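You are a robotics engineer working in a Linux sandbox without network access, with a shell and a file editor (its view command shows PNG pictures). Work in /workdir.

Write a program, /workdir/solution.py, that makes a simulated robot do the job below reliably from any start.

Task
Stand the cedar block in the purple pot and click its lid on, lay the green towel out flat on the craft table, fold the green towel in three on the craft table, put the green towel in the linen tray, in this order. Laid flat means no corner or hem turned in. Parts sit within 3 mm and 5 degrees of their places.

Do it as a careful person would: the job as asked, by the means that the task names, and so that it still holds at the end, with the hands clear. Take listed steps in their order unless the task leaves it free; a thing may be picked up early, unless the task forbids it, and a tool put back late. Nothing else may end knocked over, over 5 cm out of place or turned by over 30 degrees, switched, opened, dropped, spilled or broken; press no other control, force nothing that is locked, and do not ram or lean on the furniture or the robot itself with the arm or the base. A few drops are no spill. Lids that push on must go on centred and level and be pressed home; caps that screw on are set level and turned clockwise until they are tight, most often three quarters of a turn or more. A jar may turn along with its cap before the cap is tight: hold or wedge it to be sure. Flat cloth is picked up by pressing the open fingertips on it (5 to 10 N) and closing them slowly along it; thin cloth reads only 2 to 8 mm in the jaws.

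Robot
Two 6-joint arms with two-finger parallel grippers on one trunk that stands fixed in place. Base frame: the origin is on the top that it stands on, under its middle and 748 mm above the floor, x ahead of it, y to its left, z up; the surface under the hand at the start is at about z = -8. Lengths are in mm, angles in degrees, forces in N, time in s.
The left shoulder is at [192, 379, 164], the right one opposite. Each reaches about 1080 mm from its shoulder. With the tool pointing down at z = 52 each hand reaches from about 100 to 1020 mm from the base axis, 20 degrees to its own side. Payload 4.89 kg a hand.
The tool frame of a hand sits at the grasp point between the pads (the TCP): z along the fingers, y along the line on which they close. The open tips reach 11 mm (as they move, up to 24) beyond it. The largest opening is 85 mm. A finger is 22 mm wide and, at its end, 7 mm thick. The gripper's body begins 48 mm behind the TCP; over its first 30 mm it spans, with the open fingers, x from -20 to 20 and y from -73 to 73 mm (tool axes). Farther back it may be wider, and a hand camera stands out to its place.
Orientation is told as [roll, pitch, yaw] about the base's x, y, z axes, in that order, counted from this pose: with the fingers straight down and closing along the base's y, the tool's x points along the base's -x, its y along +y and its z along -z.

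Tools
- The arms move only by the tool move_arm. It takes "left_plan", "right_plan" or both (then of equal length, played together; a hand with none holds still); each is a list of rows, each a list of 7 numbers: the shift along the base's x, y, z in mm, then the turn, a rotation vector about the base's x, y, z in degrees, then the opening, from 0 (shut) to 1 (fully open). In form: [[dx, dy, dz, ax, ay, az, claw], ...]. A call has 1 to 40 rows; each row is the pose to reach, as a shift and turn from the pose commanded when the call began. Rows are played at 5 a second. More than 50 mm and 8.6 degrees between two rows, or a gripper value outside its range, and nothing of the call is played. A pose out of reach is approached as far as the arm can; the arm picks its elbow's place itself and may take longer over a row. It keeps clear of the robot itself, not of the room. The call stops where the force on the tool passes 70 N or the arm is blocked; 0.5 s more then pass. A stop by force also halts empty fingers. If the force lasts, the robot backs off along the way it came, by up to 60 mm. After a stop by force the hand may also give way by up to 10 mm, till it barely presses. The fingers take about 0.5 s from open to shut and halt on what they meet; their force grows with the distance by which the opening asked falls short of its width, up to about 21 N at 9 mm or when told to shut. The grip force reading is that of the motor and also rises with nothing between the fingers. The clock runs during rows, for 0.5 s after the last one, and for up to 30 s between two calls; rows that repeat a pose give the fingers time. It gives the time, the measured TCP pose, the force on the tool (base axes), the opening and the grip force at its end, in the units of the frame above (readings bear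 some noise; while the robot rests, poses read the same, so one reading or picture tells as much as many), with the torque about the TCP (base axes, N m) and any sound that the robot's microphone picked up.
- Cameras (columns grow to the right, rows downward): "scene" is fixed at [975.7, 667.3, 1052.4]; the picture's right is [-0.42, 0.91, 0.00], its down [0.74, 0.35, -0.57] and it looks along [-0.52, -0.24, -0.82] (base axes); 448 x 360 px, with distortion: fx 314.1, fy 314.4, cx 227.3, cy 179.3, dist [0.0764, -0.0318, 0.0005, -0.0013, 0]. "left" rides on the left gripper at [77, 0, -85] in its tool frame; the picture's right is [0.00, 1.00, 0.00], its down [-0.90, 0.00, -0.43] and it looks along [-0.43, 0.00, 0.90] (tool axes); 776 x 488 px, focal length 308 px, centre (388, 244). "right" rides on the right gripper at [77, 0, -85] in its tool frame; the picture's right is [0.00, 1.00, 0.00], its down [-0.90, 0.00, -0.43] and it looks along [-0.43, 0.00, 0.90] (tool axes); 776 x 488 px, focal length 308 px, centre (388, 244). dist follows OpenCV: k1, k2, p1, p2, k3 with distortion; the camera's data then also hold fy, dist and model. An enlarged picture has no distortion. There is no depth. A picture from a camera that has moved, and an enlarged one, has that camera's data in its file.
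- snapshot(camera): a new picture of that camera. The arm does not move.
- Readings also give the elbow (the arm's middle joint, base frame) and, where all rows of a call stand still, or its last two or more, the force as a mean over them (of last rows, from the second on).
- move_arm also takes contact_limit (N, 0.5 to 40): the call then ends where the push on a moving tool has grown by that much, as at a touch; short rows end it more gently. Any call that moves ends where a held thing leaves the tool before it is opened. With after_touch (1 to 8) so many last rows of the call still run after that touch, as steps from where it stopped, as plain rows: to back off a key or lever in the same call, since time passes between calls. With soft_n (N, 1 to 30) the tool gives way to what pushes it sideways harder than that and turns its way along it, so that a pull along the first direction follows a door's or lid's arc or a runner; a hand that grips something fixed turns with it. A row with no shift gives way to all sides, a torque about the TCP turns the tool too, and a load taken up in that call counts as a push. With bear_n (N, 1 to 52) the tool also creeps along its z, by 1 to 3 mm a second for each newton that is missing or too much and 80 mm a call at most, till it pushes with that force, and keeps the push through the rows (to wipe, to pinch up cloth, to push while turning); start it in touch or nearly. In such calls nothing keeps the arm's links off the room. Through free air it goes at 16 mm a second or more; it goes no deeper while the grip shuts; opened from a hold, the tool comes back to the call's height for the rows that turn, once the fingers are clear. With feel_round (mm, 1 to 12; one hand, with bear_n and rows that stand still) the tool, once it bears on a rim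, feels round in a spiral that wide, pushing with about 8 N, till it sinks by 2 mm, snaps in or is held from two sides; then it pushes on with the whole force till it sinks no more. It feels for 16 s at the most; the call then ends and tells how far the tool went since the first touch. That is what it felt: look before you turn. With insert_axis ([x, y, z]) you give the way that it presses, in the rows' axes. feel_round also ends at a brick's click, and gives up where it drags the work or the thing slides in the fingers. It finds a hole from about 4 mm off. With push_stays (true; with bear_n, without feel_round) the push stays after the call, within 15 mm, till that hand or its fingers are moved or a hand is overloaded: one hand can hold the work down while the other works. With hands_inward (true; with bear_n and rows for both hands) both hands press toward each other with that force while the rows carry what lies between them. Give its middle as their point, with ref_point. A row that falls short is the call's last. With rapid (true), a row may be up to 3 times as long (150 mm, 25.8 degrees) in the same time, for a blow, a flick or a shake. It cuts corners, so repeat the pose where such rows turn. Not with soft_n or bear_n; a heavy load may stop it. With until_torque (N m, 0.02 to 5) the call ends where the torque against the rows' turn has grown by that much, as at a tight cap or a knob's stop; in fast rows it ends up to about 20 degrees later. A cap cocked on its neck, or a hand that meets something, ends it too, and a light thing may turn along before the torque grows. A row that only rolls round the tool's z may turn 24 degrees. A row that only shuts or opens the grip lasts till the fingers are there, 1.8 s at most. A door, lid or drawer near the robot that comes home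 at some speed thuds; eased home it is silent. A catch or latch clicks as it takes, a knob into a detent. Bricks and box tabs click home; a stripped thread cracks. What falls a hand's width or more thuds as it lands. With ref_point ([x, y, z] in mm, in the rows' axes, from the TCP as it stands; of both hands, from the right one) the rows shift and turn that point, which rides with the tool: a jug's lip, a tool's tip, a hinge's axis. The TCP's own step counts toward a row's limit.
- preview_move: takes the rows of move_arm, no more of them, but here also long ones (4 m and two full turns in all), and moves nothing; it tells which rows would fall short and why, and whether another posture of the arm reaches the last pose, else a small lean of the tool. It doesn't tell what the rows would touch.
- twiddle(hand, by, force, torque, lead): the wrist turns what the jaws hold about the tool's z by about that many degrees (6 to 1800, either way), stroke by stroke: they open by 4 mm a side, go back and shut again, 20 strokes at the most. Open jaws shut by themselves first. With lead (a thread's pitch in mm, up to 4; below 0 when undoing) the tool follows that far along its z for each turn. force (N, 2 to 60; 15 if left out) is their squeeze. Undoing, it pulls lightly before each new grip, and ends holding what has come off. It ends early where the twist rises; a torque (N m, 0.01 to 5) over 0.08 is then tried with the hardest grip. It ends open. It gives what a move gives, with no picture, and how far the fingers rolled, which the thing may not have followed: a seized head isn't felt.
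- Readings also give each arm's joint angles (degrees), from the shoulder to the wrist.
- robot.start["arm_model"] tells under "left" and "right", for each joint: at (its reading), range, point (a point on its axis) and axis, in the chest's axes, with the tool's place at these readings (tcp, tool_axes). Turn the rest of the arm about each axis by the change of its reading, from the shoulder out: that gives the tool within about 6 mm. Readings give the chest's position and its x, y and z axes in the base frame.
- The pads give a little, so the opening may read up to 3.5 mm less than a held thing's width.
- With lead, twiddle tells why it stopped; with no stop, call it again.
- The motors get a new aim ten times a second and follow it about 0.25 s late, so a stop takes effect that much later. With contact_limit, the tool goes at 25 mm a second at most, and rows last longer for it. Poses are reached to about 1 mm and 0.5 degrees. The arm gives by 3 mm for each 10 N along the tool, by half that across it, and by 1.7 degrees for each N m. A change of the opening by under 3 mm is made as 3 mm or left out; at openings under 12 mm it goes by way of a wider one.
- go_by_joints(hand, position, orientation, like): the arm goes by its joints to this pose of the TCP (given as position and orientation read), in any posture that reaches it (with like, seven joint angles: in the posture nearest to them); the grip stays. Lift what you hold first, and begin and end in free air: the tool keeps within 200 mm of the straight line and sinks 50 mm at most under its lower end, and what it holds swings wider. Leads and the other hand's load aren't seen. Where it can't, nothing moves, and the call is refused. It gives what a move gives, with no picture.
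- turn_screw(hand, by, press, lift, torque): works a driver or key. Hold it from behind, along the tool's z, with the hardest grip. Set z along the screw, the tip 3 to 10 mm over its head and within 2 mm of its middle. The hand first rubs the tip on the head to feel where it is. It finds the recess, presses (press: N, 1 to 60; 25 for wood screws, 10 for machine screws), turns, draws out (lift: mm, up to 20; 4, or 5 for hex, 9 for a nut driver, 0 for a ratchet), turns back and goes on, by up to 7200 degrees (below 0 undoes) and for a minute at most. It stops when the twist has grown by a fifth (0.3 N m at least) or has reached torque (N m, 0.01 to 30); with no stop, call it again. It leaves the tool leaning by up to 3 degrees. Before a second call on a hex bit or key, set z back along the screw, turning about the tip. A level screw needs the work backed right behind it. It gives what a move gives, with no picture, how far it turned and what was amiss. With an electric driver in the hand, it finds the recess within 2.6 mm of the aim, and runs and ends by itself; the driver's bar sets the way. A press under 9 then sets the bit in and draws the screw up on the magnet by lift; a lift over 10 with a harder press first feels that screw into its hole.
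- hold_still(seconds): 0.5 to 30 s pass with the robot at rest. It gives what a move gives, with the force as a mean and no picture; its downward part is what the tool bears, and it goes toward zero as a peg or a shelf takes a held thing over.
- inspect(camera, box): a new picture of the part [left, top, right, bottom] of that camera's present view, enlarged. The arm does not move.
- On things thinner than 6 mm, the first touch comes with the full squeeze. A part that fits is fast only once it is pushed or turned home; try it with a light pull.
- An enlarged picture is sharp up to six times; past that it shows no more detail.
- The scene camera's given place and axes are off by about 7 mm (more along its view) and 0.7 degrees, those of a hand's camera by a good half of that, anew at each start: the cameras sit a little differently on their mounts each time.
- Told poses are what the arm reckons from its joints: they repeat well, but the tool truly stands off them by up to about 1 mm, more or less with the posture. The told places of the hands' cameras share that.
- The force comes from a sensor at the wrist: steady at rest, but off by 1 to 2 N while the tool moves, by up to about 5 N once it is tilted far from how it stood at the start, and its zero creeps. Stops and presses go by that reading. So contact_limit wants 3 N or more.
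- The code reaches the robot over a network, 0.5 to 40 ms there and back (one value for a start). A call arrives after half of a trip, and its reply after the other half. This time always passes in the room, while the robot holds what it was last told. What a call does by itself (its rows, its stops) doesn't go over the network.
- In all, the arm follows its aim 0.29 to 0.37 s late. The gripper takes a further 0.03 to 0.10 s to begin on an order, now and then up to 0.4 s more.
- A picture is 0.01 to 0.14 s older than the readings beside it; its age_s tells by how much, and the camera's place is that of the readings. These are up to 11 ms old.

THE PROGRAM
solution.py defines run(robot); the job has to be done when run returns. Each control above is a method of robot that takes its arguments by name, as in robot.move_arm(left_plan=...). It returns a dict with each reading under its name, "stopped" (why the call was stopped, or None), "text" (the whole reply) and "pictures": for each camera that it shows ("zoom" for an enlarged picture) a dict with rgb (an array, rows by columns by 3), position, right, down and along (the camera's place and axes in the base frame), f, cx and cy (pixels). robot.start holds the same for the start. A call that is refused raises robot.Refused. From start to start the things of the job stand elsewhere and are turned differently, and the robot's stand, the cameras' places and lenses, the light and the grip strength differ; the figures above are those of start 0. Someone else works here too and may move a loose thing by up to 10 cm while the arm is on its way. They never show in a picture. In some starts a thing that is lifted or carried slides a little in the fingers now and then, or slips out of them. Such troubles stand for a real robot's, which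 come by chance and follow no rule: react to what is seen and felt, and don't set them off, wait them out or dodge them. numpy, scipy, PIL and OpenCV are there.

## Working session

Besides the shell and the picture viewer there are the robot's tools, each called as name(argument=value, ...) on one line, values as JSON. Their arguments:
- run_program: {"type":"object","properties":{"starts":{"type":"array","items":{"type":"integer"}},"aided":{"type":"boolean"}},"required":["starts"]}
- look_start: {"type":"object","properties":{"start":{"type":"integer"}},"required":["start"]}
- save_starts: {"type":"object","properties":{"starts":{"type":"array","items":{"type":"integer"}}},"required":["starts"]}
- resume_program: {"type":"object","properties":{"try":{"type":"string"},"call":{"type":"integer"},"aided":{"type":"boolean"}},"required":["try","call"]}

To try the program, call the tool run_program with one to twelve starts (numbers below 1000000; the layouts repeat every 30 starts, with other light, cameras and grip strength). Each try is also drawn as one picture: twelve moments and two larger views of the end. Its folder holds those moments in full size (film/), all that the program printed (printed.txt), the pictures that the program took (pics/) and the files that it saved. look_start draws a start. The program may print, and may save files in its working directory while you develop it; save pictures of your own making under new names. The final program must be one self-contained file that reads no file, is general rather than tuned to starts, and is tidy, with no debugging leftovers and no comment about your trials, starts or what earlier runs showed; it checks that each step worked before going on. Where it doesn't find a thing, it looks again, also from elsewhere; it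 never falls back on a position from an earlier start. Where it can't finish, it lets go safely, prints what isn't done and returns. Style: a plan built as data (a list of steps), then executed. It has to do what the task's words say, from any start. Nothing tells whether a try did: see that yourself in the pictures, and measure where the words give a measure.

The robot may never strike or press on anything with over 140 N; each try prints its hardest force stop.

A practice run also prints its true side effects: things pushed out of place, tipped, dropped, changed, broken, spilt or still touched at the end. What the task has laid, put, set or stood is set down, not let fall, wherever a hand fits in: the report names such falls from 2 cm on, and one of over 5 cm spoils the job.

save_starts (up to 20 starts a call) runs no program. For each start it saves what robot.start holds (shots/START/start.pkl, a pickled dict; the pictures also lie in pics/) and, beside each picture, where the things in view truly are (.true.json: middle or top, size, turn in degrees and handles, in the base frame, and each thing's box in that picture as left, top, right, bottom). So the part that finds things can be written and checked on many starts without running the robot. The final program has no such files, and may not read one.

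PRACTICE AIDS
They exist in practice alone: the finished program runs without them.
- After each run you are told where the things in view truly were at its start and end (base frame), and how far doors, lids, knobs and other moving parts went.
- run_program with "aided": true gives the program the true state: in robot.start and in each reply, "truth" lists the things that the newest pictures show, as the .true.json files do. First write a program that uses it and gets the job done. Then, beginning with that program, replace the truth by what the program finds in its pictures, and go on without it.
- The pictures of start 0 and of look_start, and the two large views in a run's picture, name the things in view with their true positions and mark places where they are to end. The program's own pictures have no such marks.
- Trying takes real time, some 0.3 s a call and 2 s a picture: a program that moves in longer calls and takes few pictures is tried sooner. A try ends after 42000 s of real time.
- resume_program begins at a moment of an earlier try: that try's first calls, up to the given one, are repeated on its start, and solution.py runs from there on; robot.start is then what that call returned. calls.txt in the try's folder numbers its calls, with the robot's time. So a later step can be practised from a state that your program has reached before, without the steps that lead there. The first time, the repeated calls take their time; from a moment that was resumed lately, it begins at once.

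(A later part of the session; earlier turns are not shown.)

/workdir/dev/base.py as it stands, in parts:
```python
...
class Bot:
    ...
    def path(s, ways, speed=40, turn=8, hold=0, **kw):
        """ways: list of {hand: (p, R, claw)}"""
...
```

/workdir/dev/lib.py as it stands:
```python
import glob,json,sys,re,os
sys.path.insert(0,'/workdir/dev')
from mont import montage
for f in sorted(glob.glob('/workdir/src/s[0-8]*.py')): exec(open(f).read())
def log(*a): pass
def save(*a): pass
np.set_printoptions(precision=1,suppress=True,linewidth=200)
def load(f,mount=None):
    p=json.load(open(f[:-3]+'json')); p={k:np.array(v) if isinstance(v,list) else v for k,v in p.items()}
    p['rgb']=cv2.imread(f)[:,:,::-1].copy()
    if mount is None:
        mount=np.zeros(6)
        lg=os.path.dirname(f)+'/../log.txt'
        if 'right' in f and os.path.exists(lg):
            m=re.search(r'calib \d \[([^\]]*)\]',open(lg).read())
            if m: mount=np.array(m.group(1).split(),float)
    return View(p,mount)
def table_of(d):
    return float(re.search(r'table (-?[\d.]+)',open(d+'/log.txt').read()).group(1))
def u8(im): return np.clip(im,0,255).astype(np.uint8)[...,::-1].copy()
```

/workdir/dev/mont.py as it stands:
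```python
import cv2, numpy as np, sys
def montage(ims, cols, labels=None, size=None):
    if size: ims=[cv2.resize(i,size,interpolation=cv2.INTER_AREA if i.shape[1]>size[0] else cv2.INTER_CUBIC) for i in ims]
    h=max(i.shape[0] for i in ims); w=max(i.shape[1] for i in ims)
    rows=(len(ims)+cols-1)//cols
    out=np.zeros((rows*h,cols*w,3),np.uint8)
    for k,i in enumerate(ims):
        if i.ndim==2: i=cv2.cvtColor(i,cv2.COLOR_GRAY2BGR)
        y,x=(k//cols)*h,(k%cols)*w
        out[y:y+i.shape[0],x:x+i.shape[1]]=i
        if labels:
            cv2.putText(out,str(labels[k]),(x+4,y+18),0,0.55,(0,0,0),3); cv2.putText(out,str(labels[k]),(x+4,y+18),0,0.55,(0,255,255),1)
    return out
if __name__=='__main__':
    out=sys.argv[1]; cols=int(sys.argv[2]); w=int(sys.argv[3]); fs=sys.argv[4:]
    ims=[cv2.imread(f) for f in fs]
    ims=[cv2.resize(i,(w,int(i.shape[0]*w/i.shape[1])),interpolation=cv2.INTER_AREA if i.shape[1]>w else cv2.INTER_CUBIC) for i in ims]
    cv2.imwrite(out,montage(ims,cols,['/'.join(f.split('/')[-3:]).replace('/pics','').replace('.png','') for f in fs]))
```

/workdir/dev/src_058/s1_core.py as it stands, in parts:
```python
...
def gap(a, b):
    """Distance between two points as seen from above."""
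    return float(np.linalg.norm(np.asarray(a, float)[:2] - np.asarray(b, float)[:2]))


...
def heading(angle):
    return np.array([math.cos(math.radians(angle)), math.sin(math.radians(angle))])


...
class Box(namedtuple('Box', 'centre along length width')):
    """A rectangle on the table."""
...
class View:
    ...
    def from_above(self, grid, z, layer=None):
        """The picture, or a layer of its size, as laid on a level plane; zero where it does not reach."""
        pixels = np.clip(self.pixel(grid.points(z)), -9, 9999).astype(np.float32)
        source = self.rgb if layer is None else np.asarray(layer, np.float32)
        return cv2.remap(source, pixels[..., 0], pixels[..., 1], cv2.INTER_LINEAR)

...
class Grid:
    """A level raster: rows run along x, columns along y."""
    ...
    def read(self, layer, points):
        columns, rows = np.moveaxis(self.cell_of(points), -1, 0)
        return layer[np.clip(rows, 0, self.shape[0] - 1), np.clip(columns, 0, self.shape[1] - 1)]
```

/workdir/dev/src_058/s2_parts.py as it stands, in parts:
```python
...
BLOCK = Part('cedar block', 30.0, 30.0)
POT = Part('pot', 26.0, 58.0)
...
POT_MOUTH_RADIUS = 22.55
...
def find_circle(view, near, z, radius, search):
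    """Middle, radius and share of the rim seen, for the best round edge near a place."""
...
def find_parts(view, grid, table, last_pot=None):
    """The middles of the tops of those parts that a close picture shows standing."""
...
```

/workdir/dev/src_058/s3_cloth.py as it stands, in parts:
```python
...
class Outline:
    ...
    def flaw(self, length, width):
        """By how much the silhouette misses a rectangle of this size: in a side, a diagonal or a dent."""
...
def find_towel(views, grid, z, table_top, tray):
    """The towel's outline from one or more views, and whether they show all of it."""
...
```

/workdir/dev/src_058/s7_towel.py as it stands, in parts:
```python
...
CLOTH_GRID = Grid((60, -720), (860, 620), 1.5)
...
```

```bash
cd /workdir && cat > dev/verify.py <<'EOF'
exec(open('/workdir/dev/lib.py').read())
run=sys.argv[1]
top=Box(np.array([400.,0]),heading(0),900,1700)
flat=[];fl=[];rest=[];rl=[];pots=[];pl=[]
for d in sorted(glob.glob(f'/workdir/runs/{run}_*')):
    s=d.split('start')[-1]
    fs=sorted(glob.glob(d+'/pics/*t.png'))
    info=[]
    for f in fs:
        v=load(f)
        if v.origin[2]<400: continue
        o,whole=find_towel([v],CLOTH_GRID,0,top,None)
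        if o is not None and whole: info.append((f,v,o))
    good=[i for i,(f,v,o) in enumerate(info) if o.flaw(494,292)<25]
    if not good: print(s,'no flat picture'); continue
    k=good[-1]; f,v,o=info[k]
    g=Grid(o.centre-(285,185),o.centre+(285,185),1.2); flat.append(u8(v.from_above(g,0))); fl.append(s)
    print(s,os.path.basename(f),'flaw %.0f area %.2f'%(o.flaw(494,292),o.area/150000),[ '%.0fx%.0f'%(o.box.length,o.box.width) for f,v,o in info[k:]])
    for f,v,o in (info[k+1],info[k+2],info[-1]):
        g=Grid(o.centre-(215,175),o.centre+(215,175),1.8); rest.append(u8(v.from_above(g,5))); rl.append(s)
    last=None
    for f in fs:
        if 'right' not in f: continue
        v=load(f)
        if v.origin[2]>200 or int(os.path.basename(f)[:3])>int(os.path.basename(info[k][0])[:3]): continue
        fo=find_parts(v,Grid(v.origin-120,v.origin+120,1.5),-5.0)
        if POT in fo and BLOCK in fo and gap(fo[POT],v.origin)<20 and gap(fo[POT],fo[BLOCK])<15: last=(f,v,fo)
    if last:
        f,v,fo=last; print('   block off',round(gap(fo[POT],fo[BLOCK]),1),os.path.basename(f))
        pots.append(u8(v.from_above(Grid(fo[POT]-40,fo[POT]+40,0.33),fo[POT][2]))); pl.append(s)
cv2.imwrite('/workdir/view/flat.png',montage(flat,5,fl)); cv2.imwrite('/workdir/view/rest.png',montage(rest,6,rl)); cv2.imwrite('/workdir/view/pots.png',montage(pots,5,pl))
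EOF
python3 dev/verify.py 058
```

```text
410 165_right.png flaw 15 area 0.94 ['494x297', '333x298', '306x173', '306x174', '310x172', '311x172']
   block off 0.4 076_right.png
411 270_right.png flaw 8 area 0.98 ['503x303', '344x306', '311x176', '311x175', '315x173', '315x172']
   block off 0.1 077_right.png
412 228_right.png flaw 10 area 0.98 ['499x301', '336x308', '314x174', '314x174', '317x175', '318x176']
   block off 0.7 091_right.png
413 291_right.png flaw 9 area 1.00 ['507x306', '346x306', '316x174', '329x176', '316x174', '320x170', '321x170']
414 181_right.png flaw 6 area 0.97 ['500x298', '333x304', '313x162', '312x162', '317x167', '318x167']
   block off 0.3 074_right.png
415 164_right.png flaw 5 area 0.97 ['499x299', '335x306', '314x164', '314x164', '316x170', '317x170']
   block off 0.9 095_right.png
416 181_right.png flaw 9 area 0.99 ['507x303', '342x307', '315x177', '315x177', '317x173', '318x174']
417 199_right.png flaw 9 area 0.97 ['501x301', '341x304', '312x169', '312x168', '316x171', '317x171']
   block off 1.0 113_right.png
418 182_right.png flaw 16 area 1.01 ['513x308', '348x309', '320x178', '320x178', '324x178', '325x179']
419 225_right.png flaw 9 area 0.96 ['501x300', '340x303', '311x172', '311x172', '313x170', '314x170']
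   block off 0.4 121_right.png
```

View /workdir/view/flat.png

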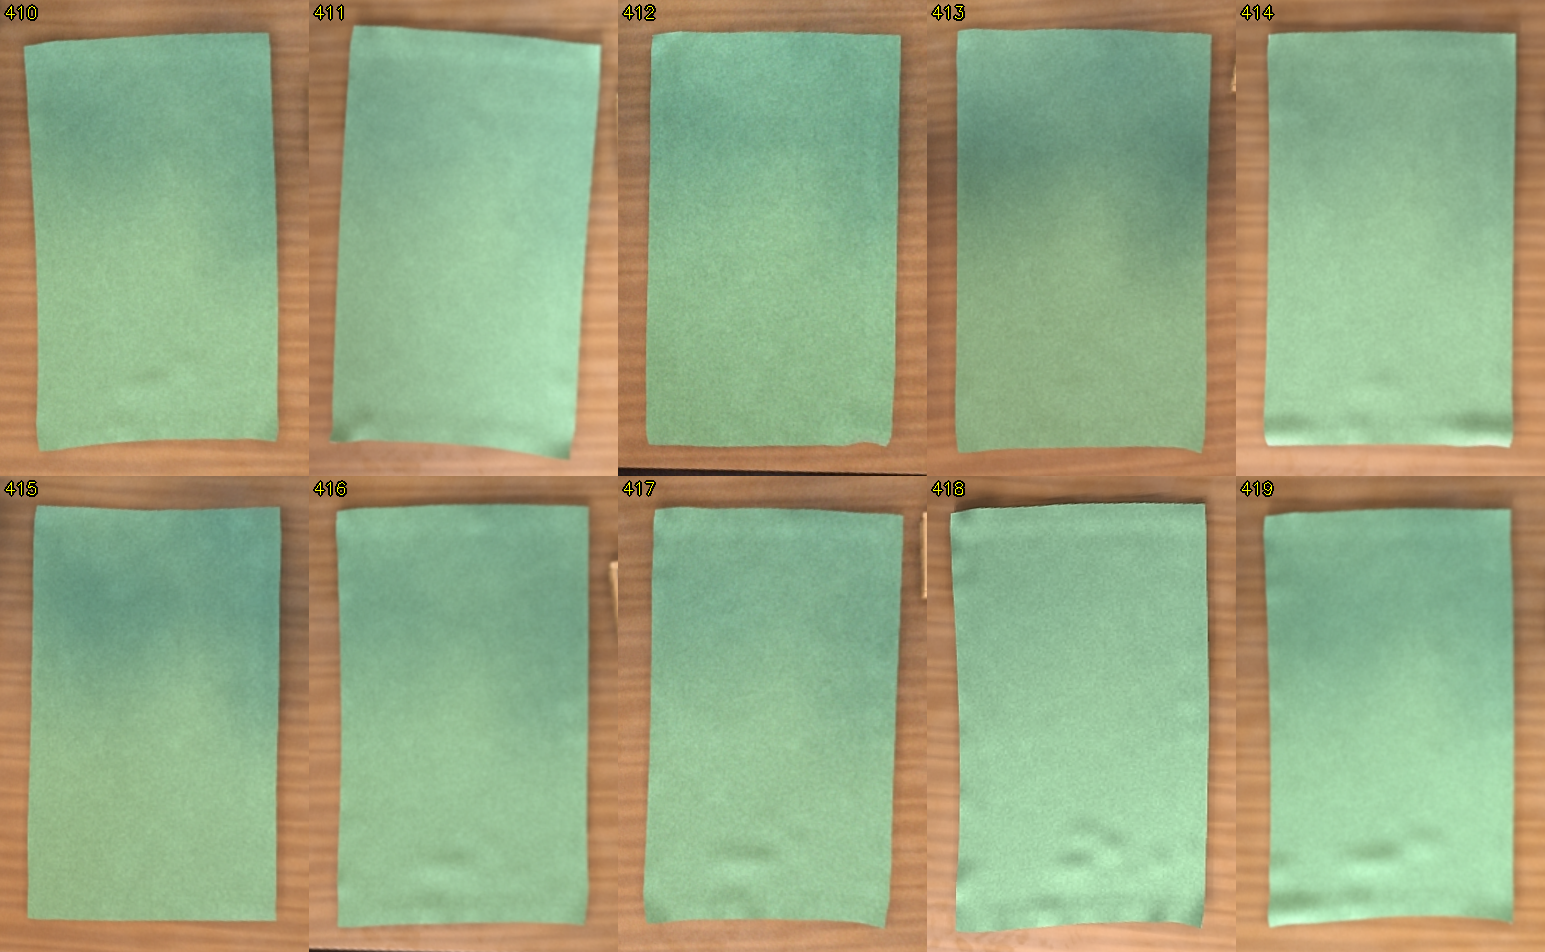

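View /workdir/view/rest.png

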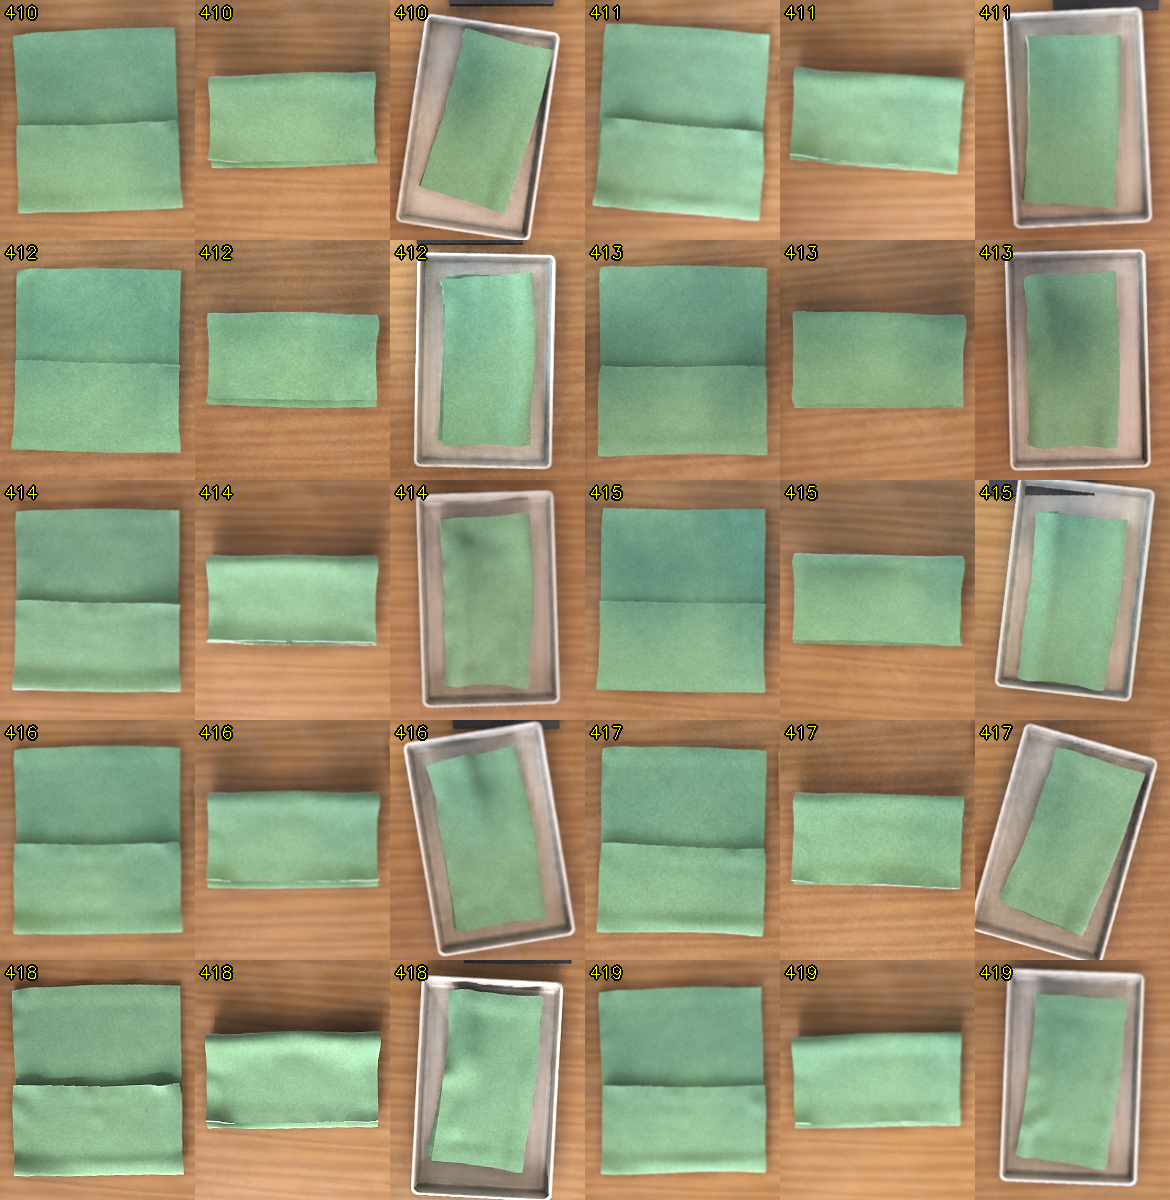

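View /workdir/view/pots.png

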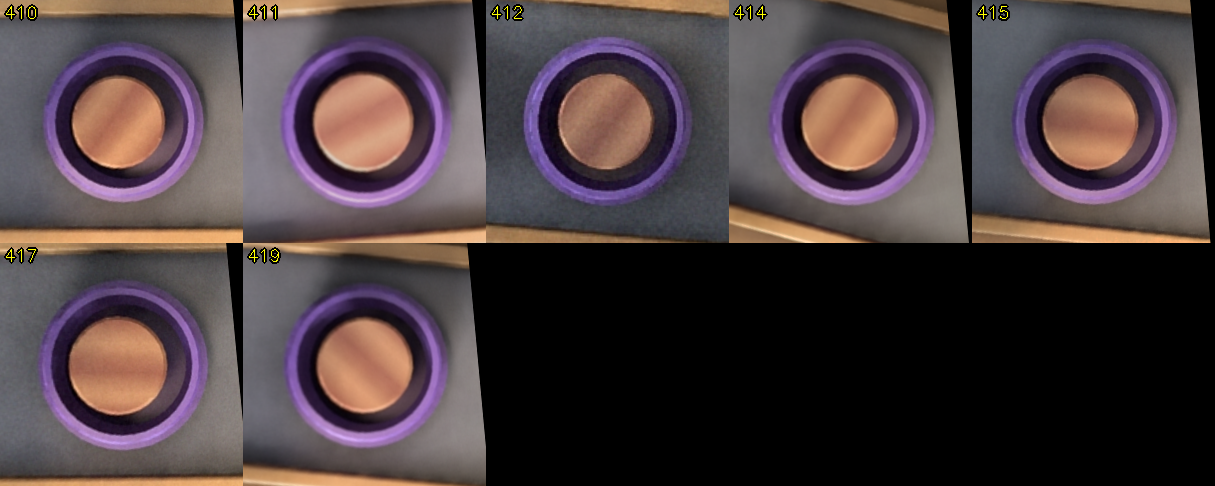

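```bash
cd /workdir && cat > dev/verify2.py <<'EOF'
exec(open('/workdir/dev/lib.py').read())
tab={410:-10,411:-4,412:-7,413:-4,414:-5,415:-7,416:-5,417:-4,418:-1,419:-8}
pots=[];pl=[]
for s,t in tab.items():
    d=f'/workdir/runs/058_start{s}'
    seq=[];last=None
    for f in sorted(glob.glob(d+'/pics/*right.png')):
        v=load(f)
        if v.origin[2]>300: continue
        fo=find_parts(v,Grid(v.origin-1.3*(v.origin[2]-t),v.origin+1.3*(v.origin[2]-t),1.5),float(t))
        if POT in fo and BLOCK in fo and gap(fo[POT],fo[BLOCK])<15:
            seq.append((os.path.basename(f)[:3],round(gap(fo[POT],fo[BLOCK]),1),round(gap(fo[POT],v.origin))))
            if gap(fo[POT],v.origin)<60: last=(v,fo)
    print(s,seq)
    if last:
        v,fo=last; pots.append(u8(v.from_above(Grid(fo[POT]-40,fo[POT]+40,0.33),fo[POT][2]))); pl.append(str(s))
cv2.imwrite('/workdir/view/pots.png',montage(pots,5,pl))
EOF
python3 dev/verify2.py; for s in 410 411 412 413 414 415 416 417 418 419; do echo $s $(awk '{print $4}' runs/058_start$s/calls.txt | sort | uniq -c | tr '\n' ' '); cat runs/058_start$s/printed.txt; done; cmp solution.py runs/058_start419/solution.py && echo same
```

```text
410 [('059', 0.6, 4), ('062', 0.9, 83), ('065', 0.5, 5), ('069', 0.6, 8), ('076', 0.6, 12)]
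411 [('060', 0.3, 3), ('066', 0.3, 3), ('070', 0.0, 6), ('077', 0.1, 9)]
412 [('056', 5.4, 5), ('065', 5.4, 3), ('085', 0.7, 4), ('088', 0.8, 85), ('091', 0.7, 4), ('114', 0.6, 48), ('121', 0.5, 22)]
413 []
414 [('057', 0.3, 2), ('060', 0.7, 85), ('063', 0.4, 2), ('067', 0.2, 29), ('074', 0.3, 5)]
415 [('059', 1.6, 2), ('062', 1.2, 75), ('077', 0.9, 3), ('081', 1.4, 108), ('084', 0.9, 2), ('095', 1.0, 5)]
416 []
417 [('077', 7.8, 3), ('096', 0.9, 3), ('099', 1.2, 84), ('102', 0.9, 3), ('106', 0.9, 9), ('113', 1.0, 8)]
418 []
419 [('060', 3.7, 4), ('067', 3.7, 2), ('086', 1.7, 4), ('089', 1.7, 80), ('104', 0.7, 5), ('107', 0.6, 82), ('110', 0.7, 4), ('114', 0.7, 14), ('121', 0.4, 8)]
410 110 move_arm 43 preview_move 34 snapshot
All steps are done.
411 171 move_arm 66 preview_move 43 snapshot
lay the towel out flat: the corner next to the held one was not found
All steps are done.
412 132 move_arm 78 preview_move 37 snapshot
All steps are done.
413 118 move_arm 160 preview_move 34 snapshot
All steps are done.
414 119 move_arm 47 preview_move 34 snapshot
All steps are done.
415 110 move_arm 43 preview_move 34 snapshot
All steps are done.
416 121 move_arm 45 preview_move 36 snapshot
All steps are done.
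417 119 move_arm 65 preview_move 35 snapshot
All steps are done.
418 121 move_arm 45 preview_move 36 snapshot
All steps are done.
419 146 move_arm 53 preview_move 41 snapshot
All steps are done.
same
```

View /workdir/runs/058_start411/film.png

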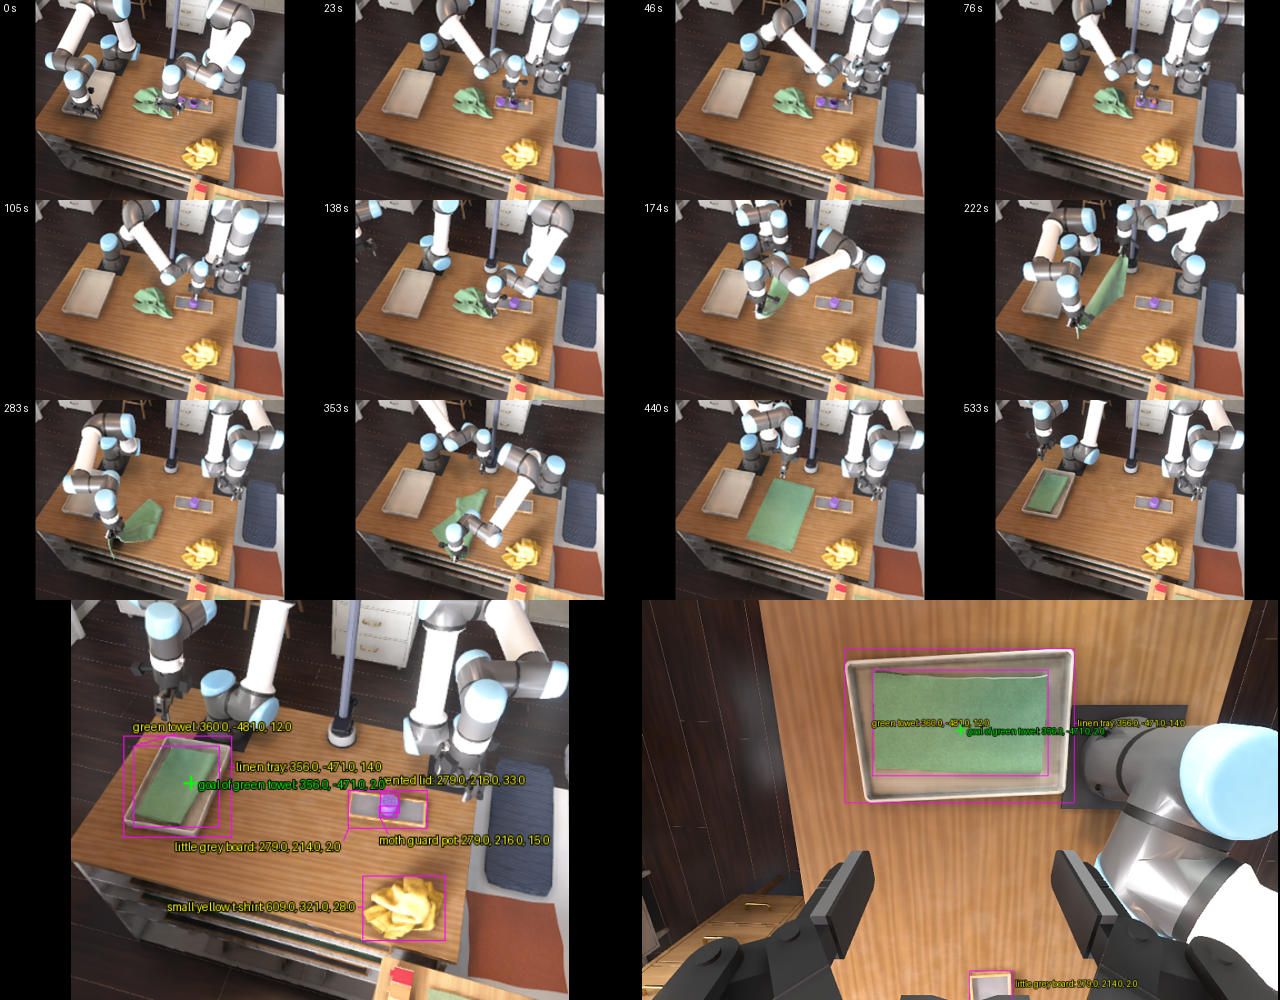

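```bash
cd /workdir && cat > dev/verify3.py <<'EOF'
exec(open('/workdir/dev/lib.py').read())
pot={413:(204,274,15,-4),416:(250,220,14,-5),418:(284,209,18,-1),412:(222,287,12,-7),417:(221,228,15,-4),419:(298,346,11,-8)}
ims=[];lab=[]
for s in map(int,sys.argv[1:]):
    p=np.array(pot[s][:3],float); t=pot[s][3]; n=0
    for f in sorted(glob.glob(f'/workdir/runs/058_start{s}/pics/*right.png')):
        v=load(f)
        if v.origin[2]>215 or gap(v.origin,p)>30: continue
        fo=find_parts(v,Grid(v.origin-240,v.origin+240,1.5),float(t))
        a=find_circle(v,p,t+32,POT_MOUTH_RADIUS,18); b=find_circle(v,p,t+40,15,18)
        print(s,os.path.basename(f),v.origin,{k.name:x for k,x in fo.items()},a,b,'off %.1f'%gap(a[0],b[0]))
        ims.append(u8(v.from_above(Grid(p-45,p+45,0.33),t+32))); lab.append(f'{s} {os.path.basename(f)[:3]}')
cv2.imwrite('/workdir/view/pots.png',montage(ims,5,lab))
EOF
python3 dev/verify3.py 413 416 418
```

```text
413 033_right.png [203.  269.9 181.1] {'lid': array([184.5, 177.9,  25. ]), 'pot': array([204.1, 265.9,  28. ]), 'cedar block': array([220. , 349.4,  32. ])} (array([203.6, 265.5]), 22.613771586830936, 0.5666666666666667) (array([194.6, 267.3]), 14.8061826770152, 0.36666666666666664) off 9.2
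413 073_right.png [222.4 253.4 185.1] {'lid': array([179.4, 181.5,  25. ]), 'pot': array([196.7, 271.2,  28. ])} (array([196.5, 271.1]), 22.900002187851136, 0.4666666666666667) (array([203.8, 272. ]), 15.127338365754635, 0.2777777777777778) off 7.4
413 083_right.png [204.5 272.3 181. ] {'lid': array([184.7, 177.6,  25. ]), 'pot': array([204.8, 266.2,  28. ])} (array([204.8, 266.2]), 22.373071504499013, 0.5222222222222223) (array([200., 268.]), 16.159615166488454, 0.7666666666666667) off 5.2
413 130_right.png [204.1 273.  180.8] {'lid': array([184.6, 177.5,  25. ]), 'pot': array([204.5, 266.5,  28. ])} (array([204.5, 266.7]), 22.668311624188064, 0.5777777777777777) (array([203.5, 266. ]), 16.12394126544061, 0.7222222222222222) off 1.2
413 136_right.png [205.2 273.2 181.9] {'lid': array([184.4, 177.5,  25. ]), 'pot': array([204.3, 266.6,  28. ])} (array([204.3, 266.7]), 22.567058095541405, 0.5888888888888889) (array([203.2, 266.1]), 16.15863796373379, 0.8) off 1.3
413 185_right.png [204.  272.6 181.6] {'lid': array([202.4, 266.9,  44.5])} (array([204.4, 278.2]), 22.55948661862327, 0.2) (array([214.8, 281.2]), 14.057466080968299, 0.2) off 10.8
413 224_right.png [205.1 273.3 181.8] {'lid': array([200.4, 269.2,  44.5])} (array([190.3, 277.5]), 21.516023235221738, 0.18888888888888888) (array([218.8, 267.5]), 14.302096495948856, 0.3) off 30.2
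416 038_right.png [249.5 218.7 180.5] {'lid': array([262. , 129.6,  24. ]), 'pot': array([250.4, 216. ,  27. ]), 'cedar block': array([237.1, 298.6,  31. ])} (array([250.5, 216.1]), 22.019544897248046, 0.5444444444444444) (array([248.9, 216.8]), 15.924383824585249, 0.3) off 1.8
416 049_right.png [247.  240.5 161.6] {'pot': array([247.1, 222.2,  27. ]), 'cedar block': array([251. , 159.4,  31. ])} (array([247. , 222.1]), 22.262691368938096, 0.5555555555555556) (array([248.3, 228.7]), 15.790167427164441, 0.37777777777777777) off 6.6
416 059_right.png [249.9 219.9 180.8] {'lid': array([262. , 129.6,  24. ]), 'cedar block': array([251.2, 208.6,  31. ])} (array([250.2, 214.7]), 22.737917117307312, 0.5) (array([251.1, 208.8]), 15.83975883222352, 0.9111111111111111) off 5.9
416 077_right.png [250.4 219.6 180. ] {'lid': array([261.9, 129.6,  24. ]), 'pot': array([249. , 216.5,  27. ])} (array([249. , 216.5]), 23.31611458416449, 0.7222222222222222) (array([249.2, 215.7]), 15.998493869563914, 0.8666666666666667) off 0.8
416 083_right.png [249.2 219.2 180.9] {'lid': array([262. , 129.6,  24. ]), 'pot': array([249.1, 216.6,  27. ])} (array([250.6, 216.2]), 22.097724522259167, 0.5555555555555556) (array([249.3, 215.8]), 16.04322470124881, 0.9777777777777777) off 1.3
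416 087_right.png [255.2 212.8 156. ] {'lid': array([258.3, 135. ,  24. ])} (array([251.3, 220.1]), 23.10363525193117, 0.32222222222222224) (array([244.9, 221.9]), 15.93518722046998, 1.0) off 6.7
416 094_right.png [247.3 225.8 158.7] {'lid': array([252.4, 128.4,  43.5]), 'pot': array([244.8, 220.7,  27. ])} (array([244.8, 220.7]), 22.549135782053515, 0.5555555555555556) (array([245.3, 221. ]), 16.026035262538077, 0.9333333333333333) off 0.6
416 104_right.png [249.9 219.3 180.6] {'lid': array([249.7, 216.5,  43.5])} (array([242.2, 225.1]), 22.05816687782721, 0.23333333333333334) (array([267.3, 222.1]), 14.684540691615302, 0.23333333333333334) off 25.3
416 115_right.png [250.7 219.1 181.1] {'lid': array([249.5, 216.8,  43.5])} (array([240.5, 223.2]), 22.347060194112593, 0.2222222222222222) (array([266.6, 222.5]), 14.389260175291856, 0.2222222222222222) off 26.1
418 038_right.png [289.6 211.1 184.5] {'lid': array([243.8, 122.2,  28. ]), 'pot': array([287.7, 207.7,  31. ]), 'cedar block': array([295.4, 289. ,  35. ])} (array([287.8, 207.8]), 22.308697734870258, 0.5666666666666667) (array([285. , 208.6]), 15.72613119409974, 0.3333333333333333) off 2.9
418 049_right.png [281.2 229.8 164.5] {'pot': array([284. , 209.6,  31. ])} (array([284. , 209.5]), 22.668965556138282, 0.5888888888888889) (array([286.9, 215.7]), 15.464843047524937, 0.4) off 6.8
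418 059_right.png [283.9 207.6 184.2] {'lid': array([244.2, 122.3,  28. ]), 'pot': array([288. , 208.2,  31. ])} (array([288. , 208.2]), 22.440653736947837, 0.5777777777777777) (array([286. , 205.9]), 16.144476578737464, 1.0) off 3.1
418 077_right.png [284.  208.5 183.9] {'lid': array([244. , 122.4,  28. ]), 'pot': array([287.9, 208.5,  31. ])} (array([287.9, 208.4]), 22.449716521756198, 0.5888888888888889) (array([286.2, 208.3]), 16.161931374947788, 1.0) off 1.7
418 084_right.png [283.8 208.6 185.1] {'lid': array([244.2, 122.3,  28. ]), 'pot': array([288. , 208.2,  31. ])} (array([288. , 208.5]), 22.541556035721708, 0.5444444444444444) (array([286.4, 208.2]), 16.164316419496938, 0.9111111111111111) off 1.7
418 095_right.png [281.9 214.7 162.5] {'pot': array([284.6, 208.7,  31. ])} (array([284.6, 208.9]), 22.490250645793235, 0.5222222222222223) (array([282.5, 208.6]), 16.264420411261035, 0.8666666666666667) off 2.2
418 105_right.png [283.6 208.3 184.2] {'lid': array([285.6, 208.1,  47.5])} (array([289.5, 219.1]), 22.708029495932802, 0.18888888888888888) (array([267.6, 210.5]), 14.783259195575791, 0.18888888888888888) off 23.5
418 116_right.png [283.5 207.9 184.7] {'lid': array([285.3, 207.8,  47.5])} (array([274.4, 211.4]), 22.432497597416244, 0.2) (array([268. , 210.5]), 14.64341506338243, 0.23333333333333334) off 6.4
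```

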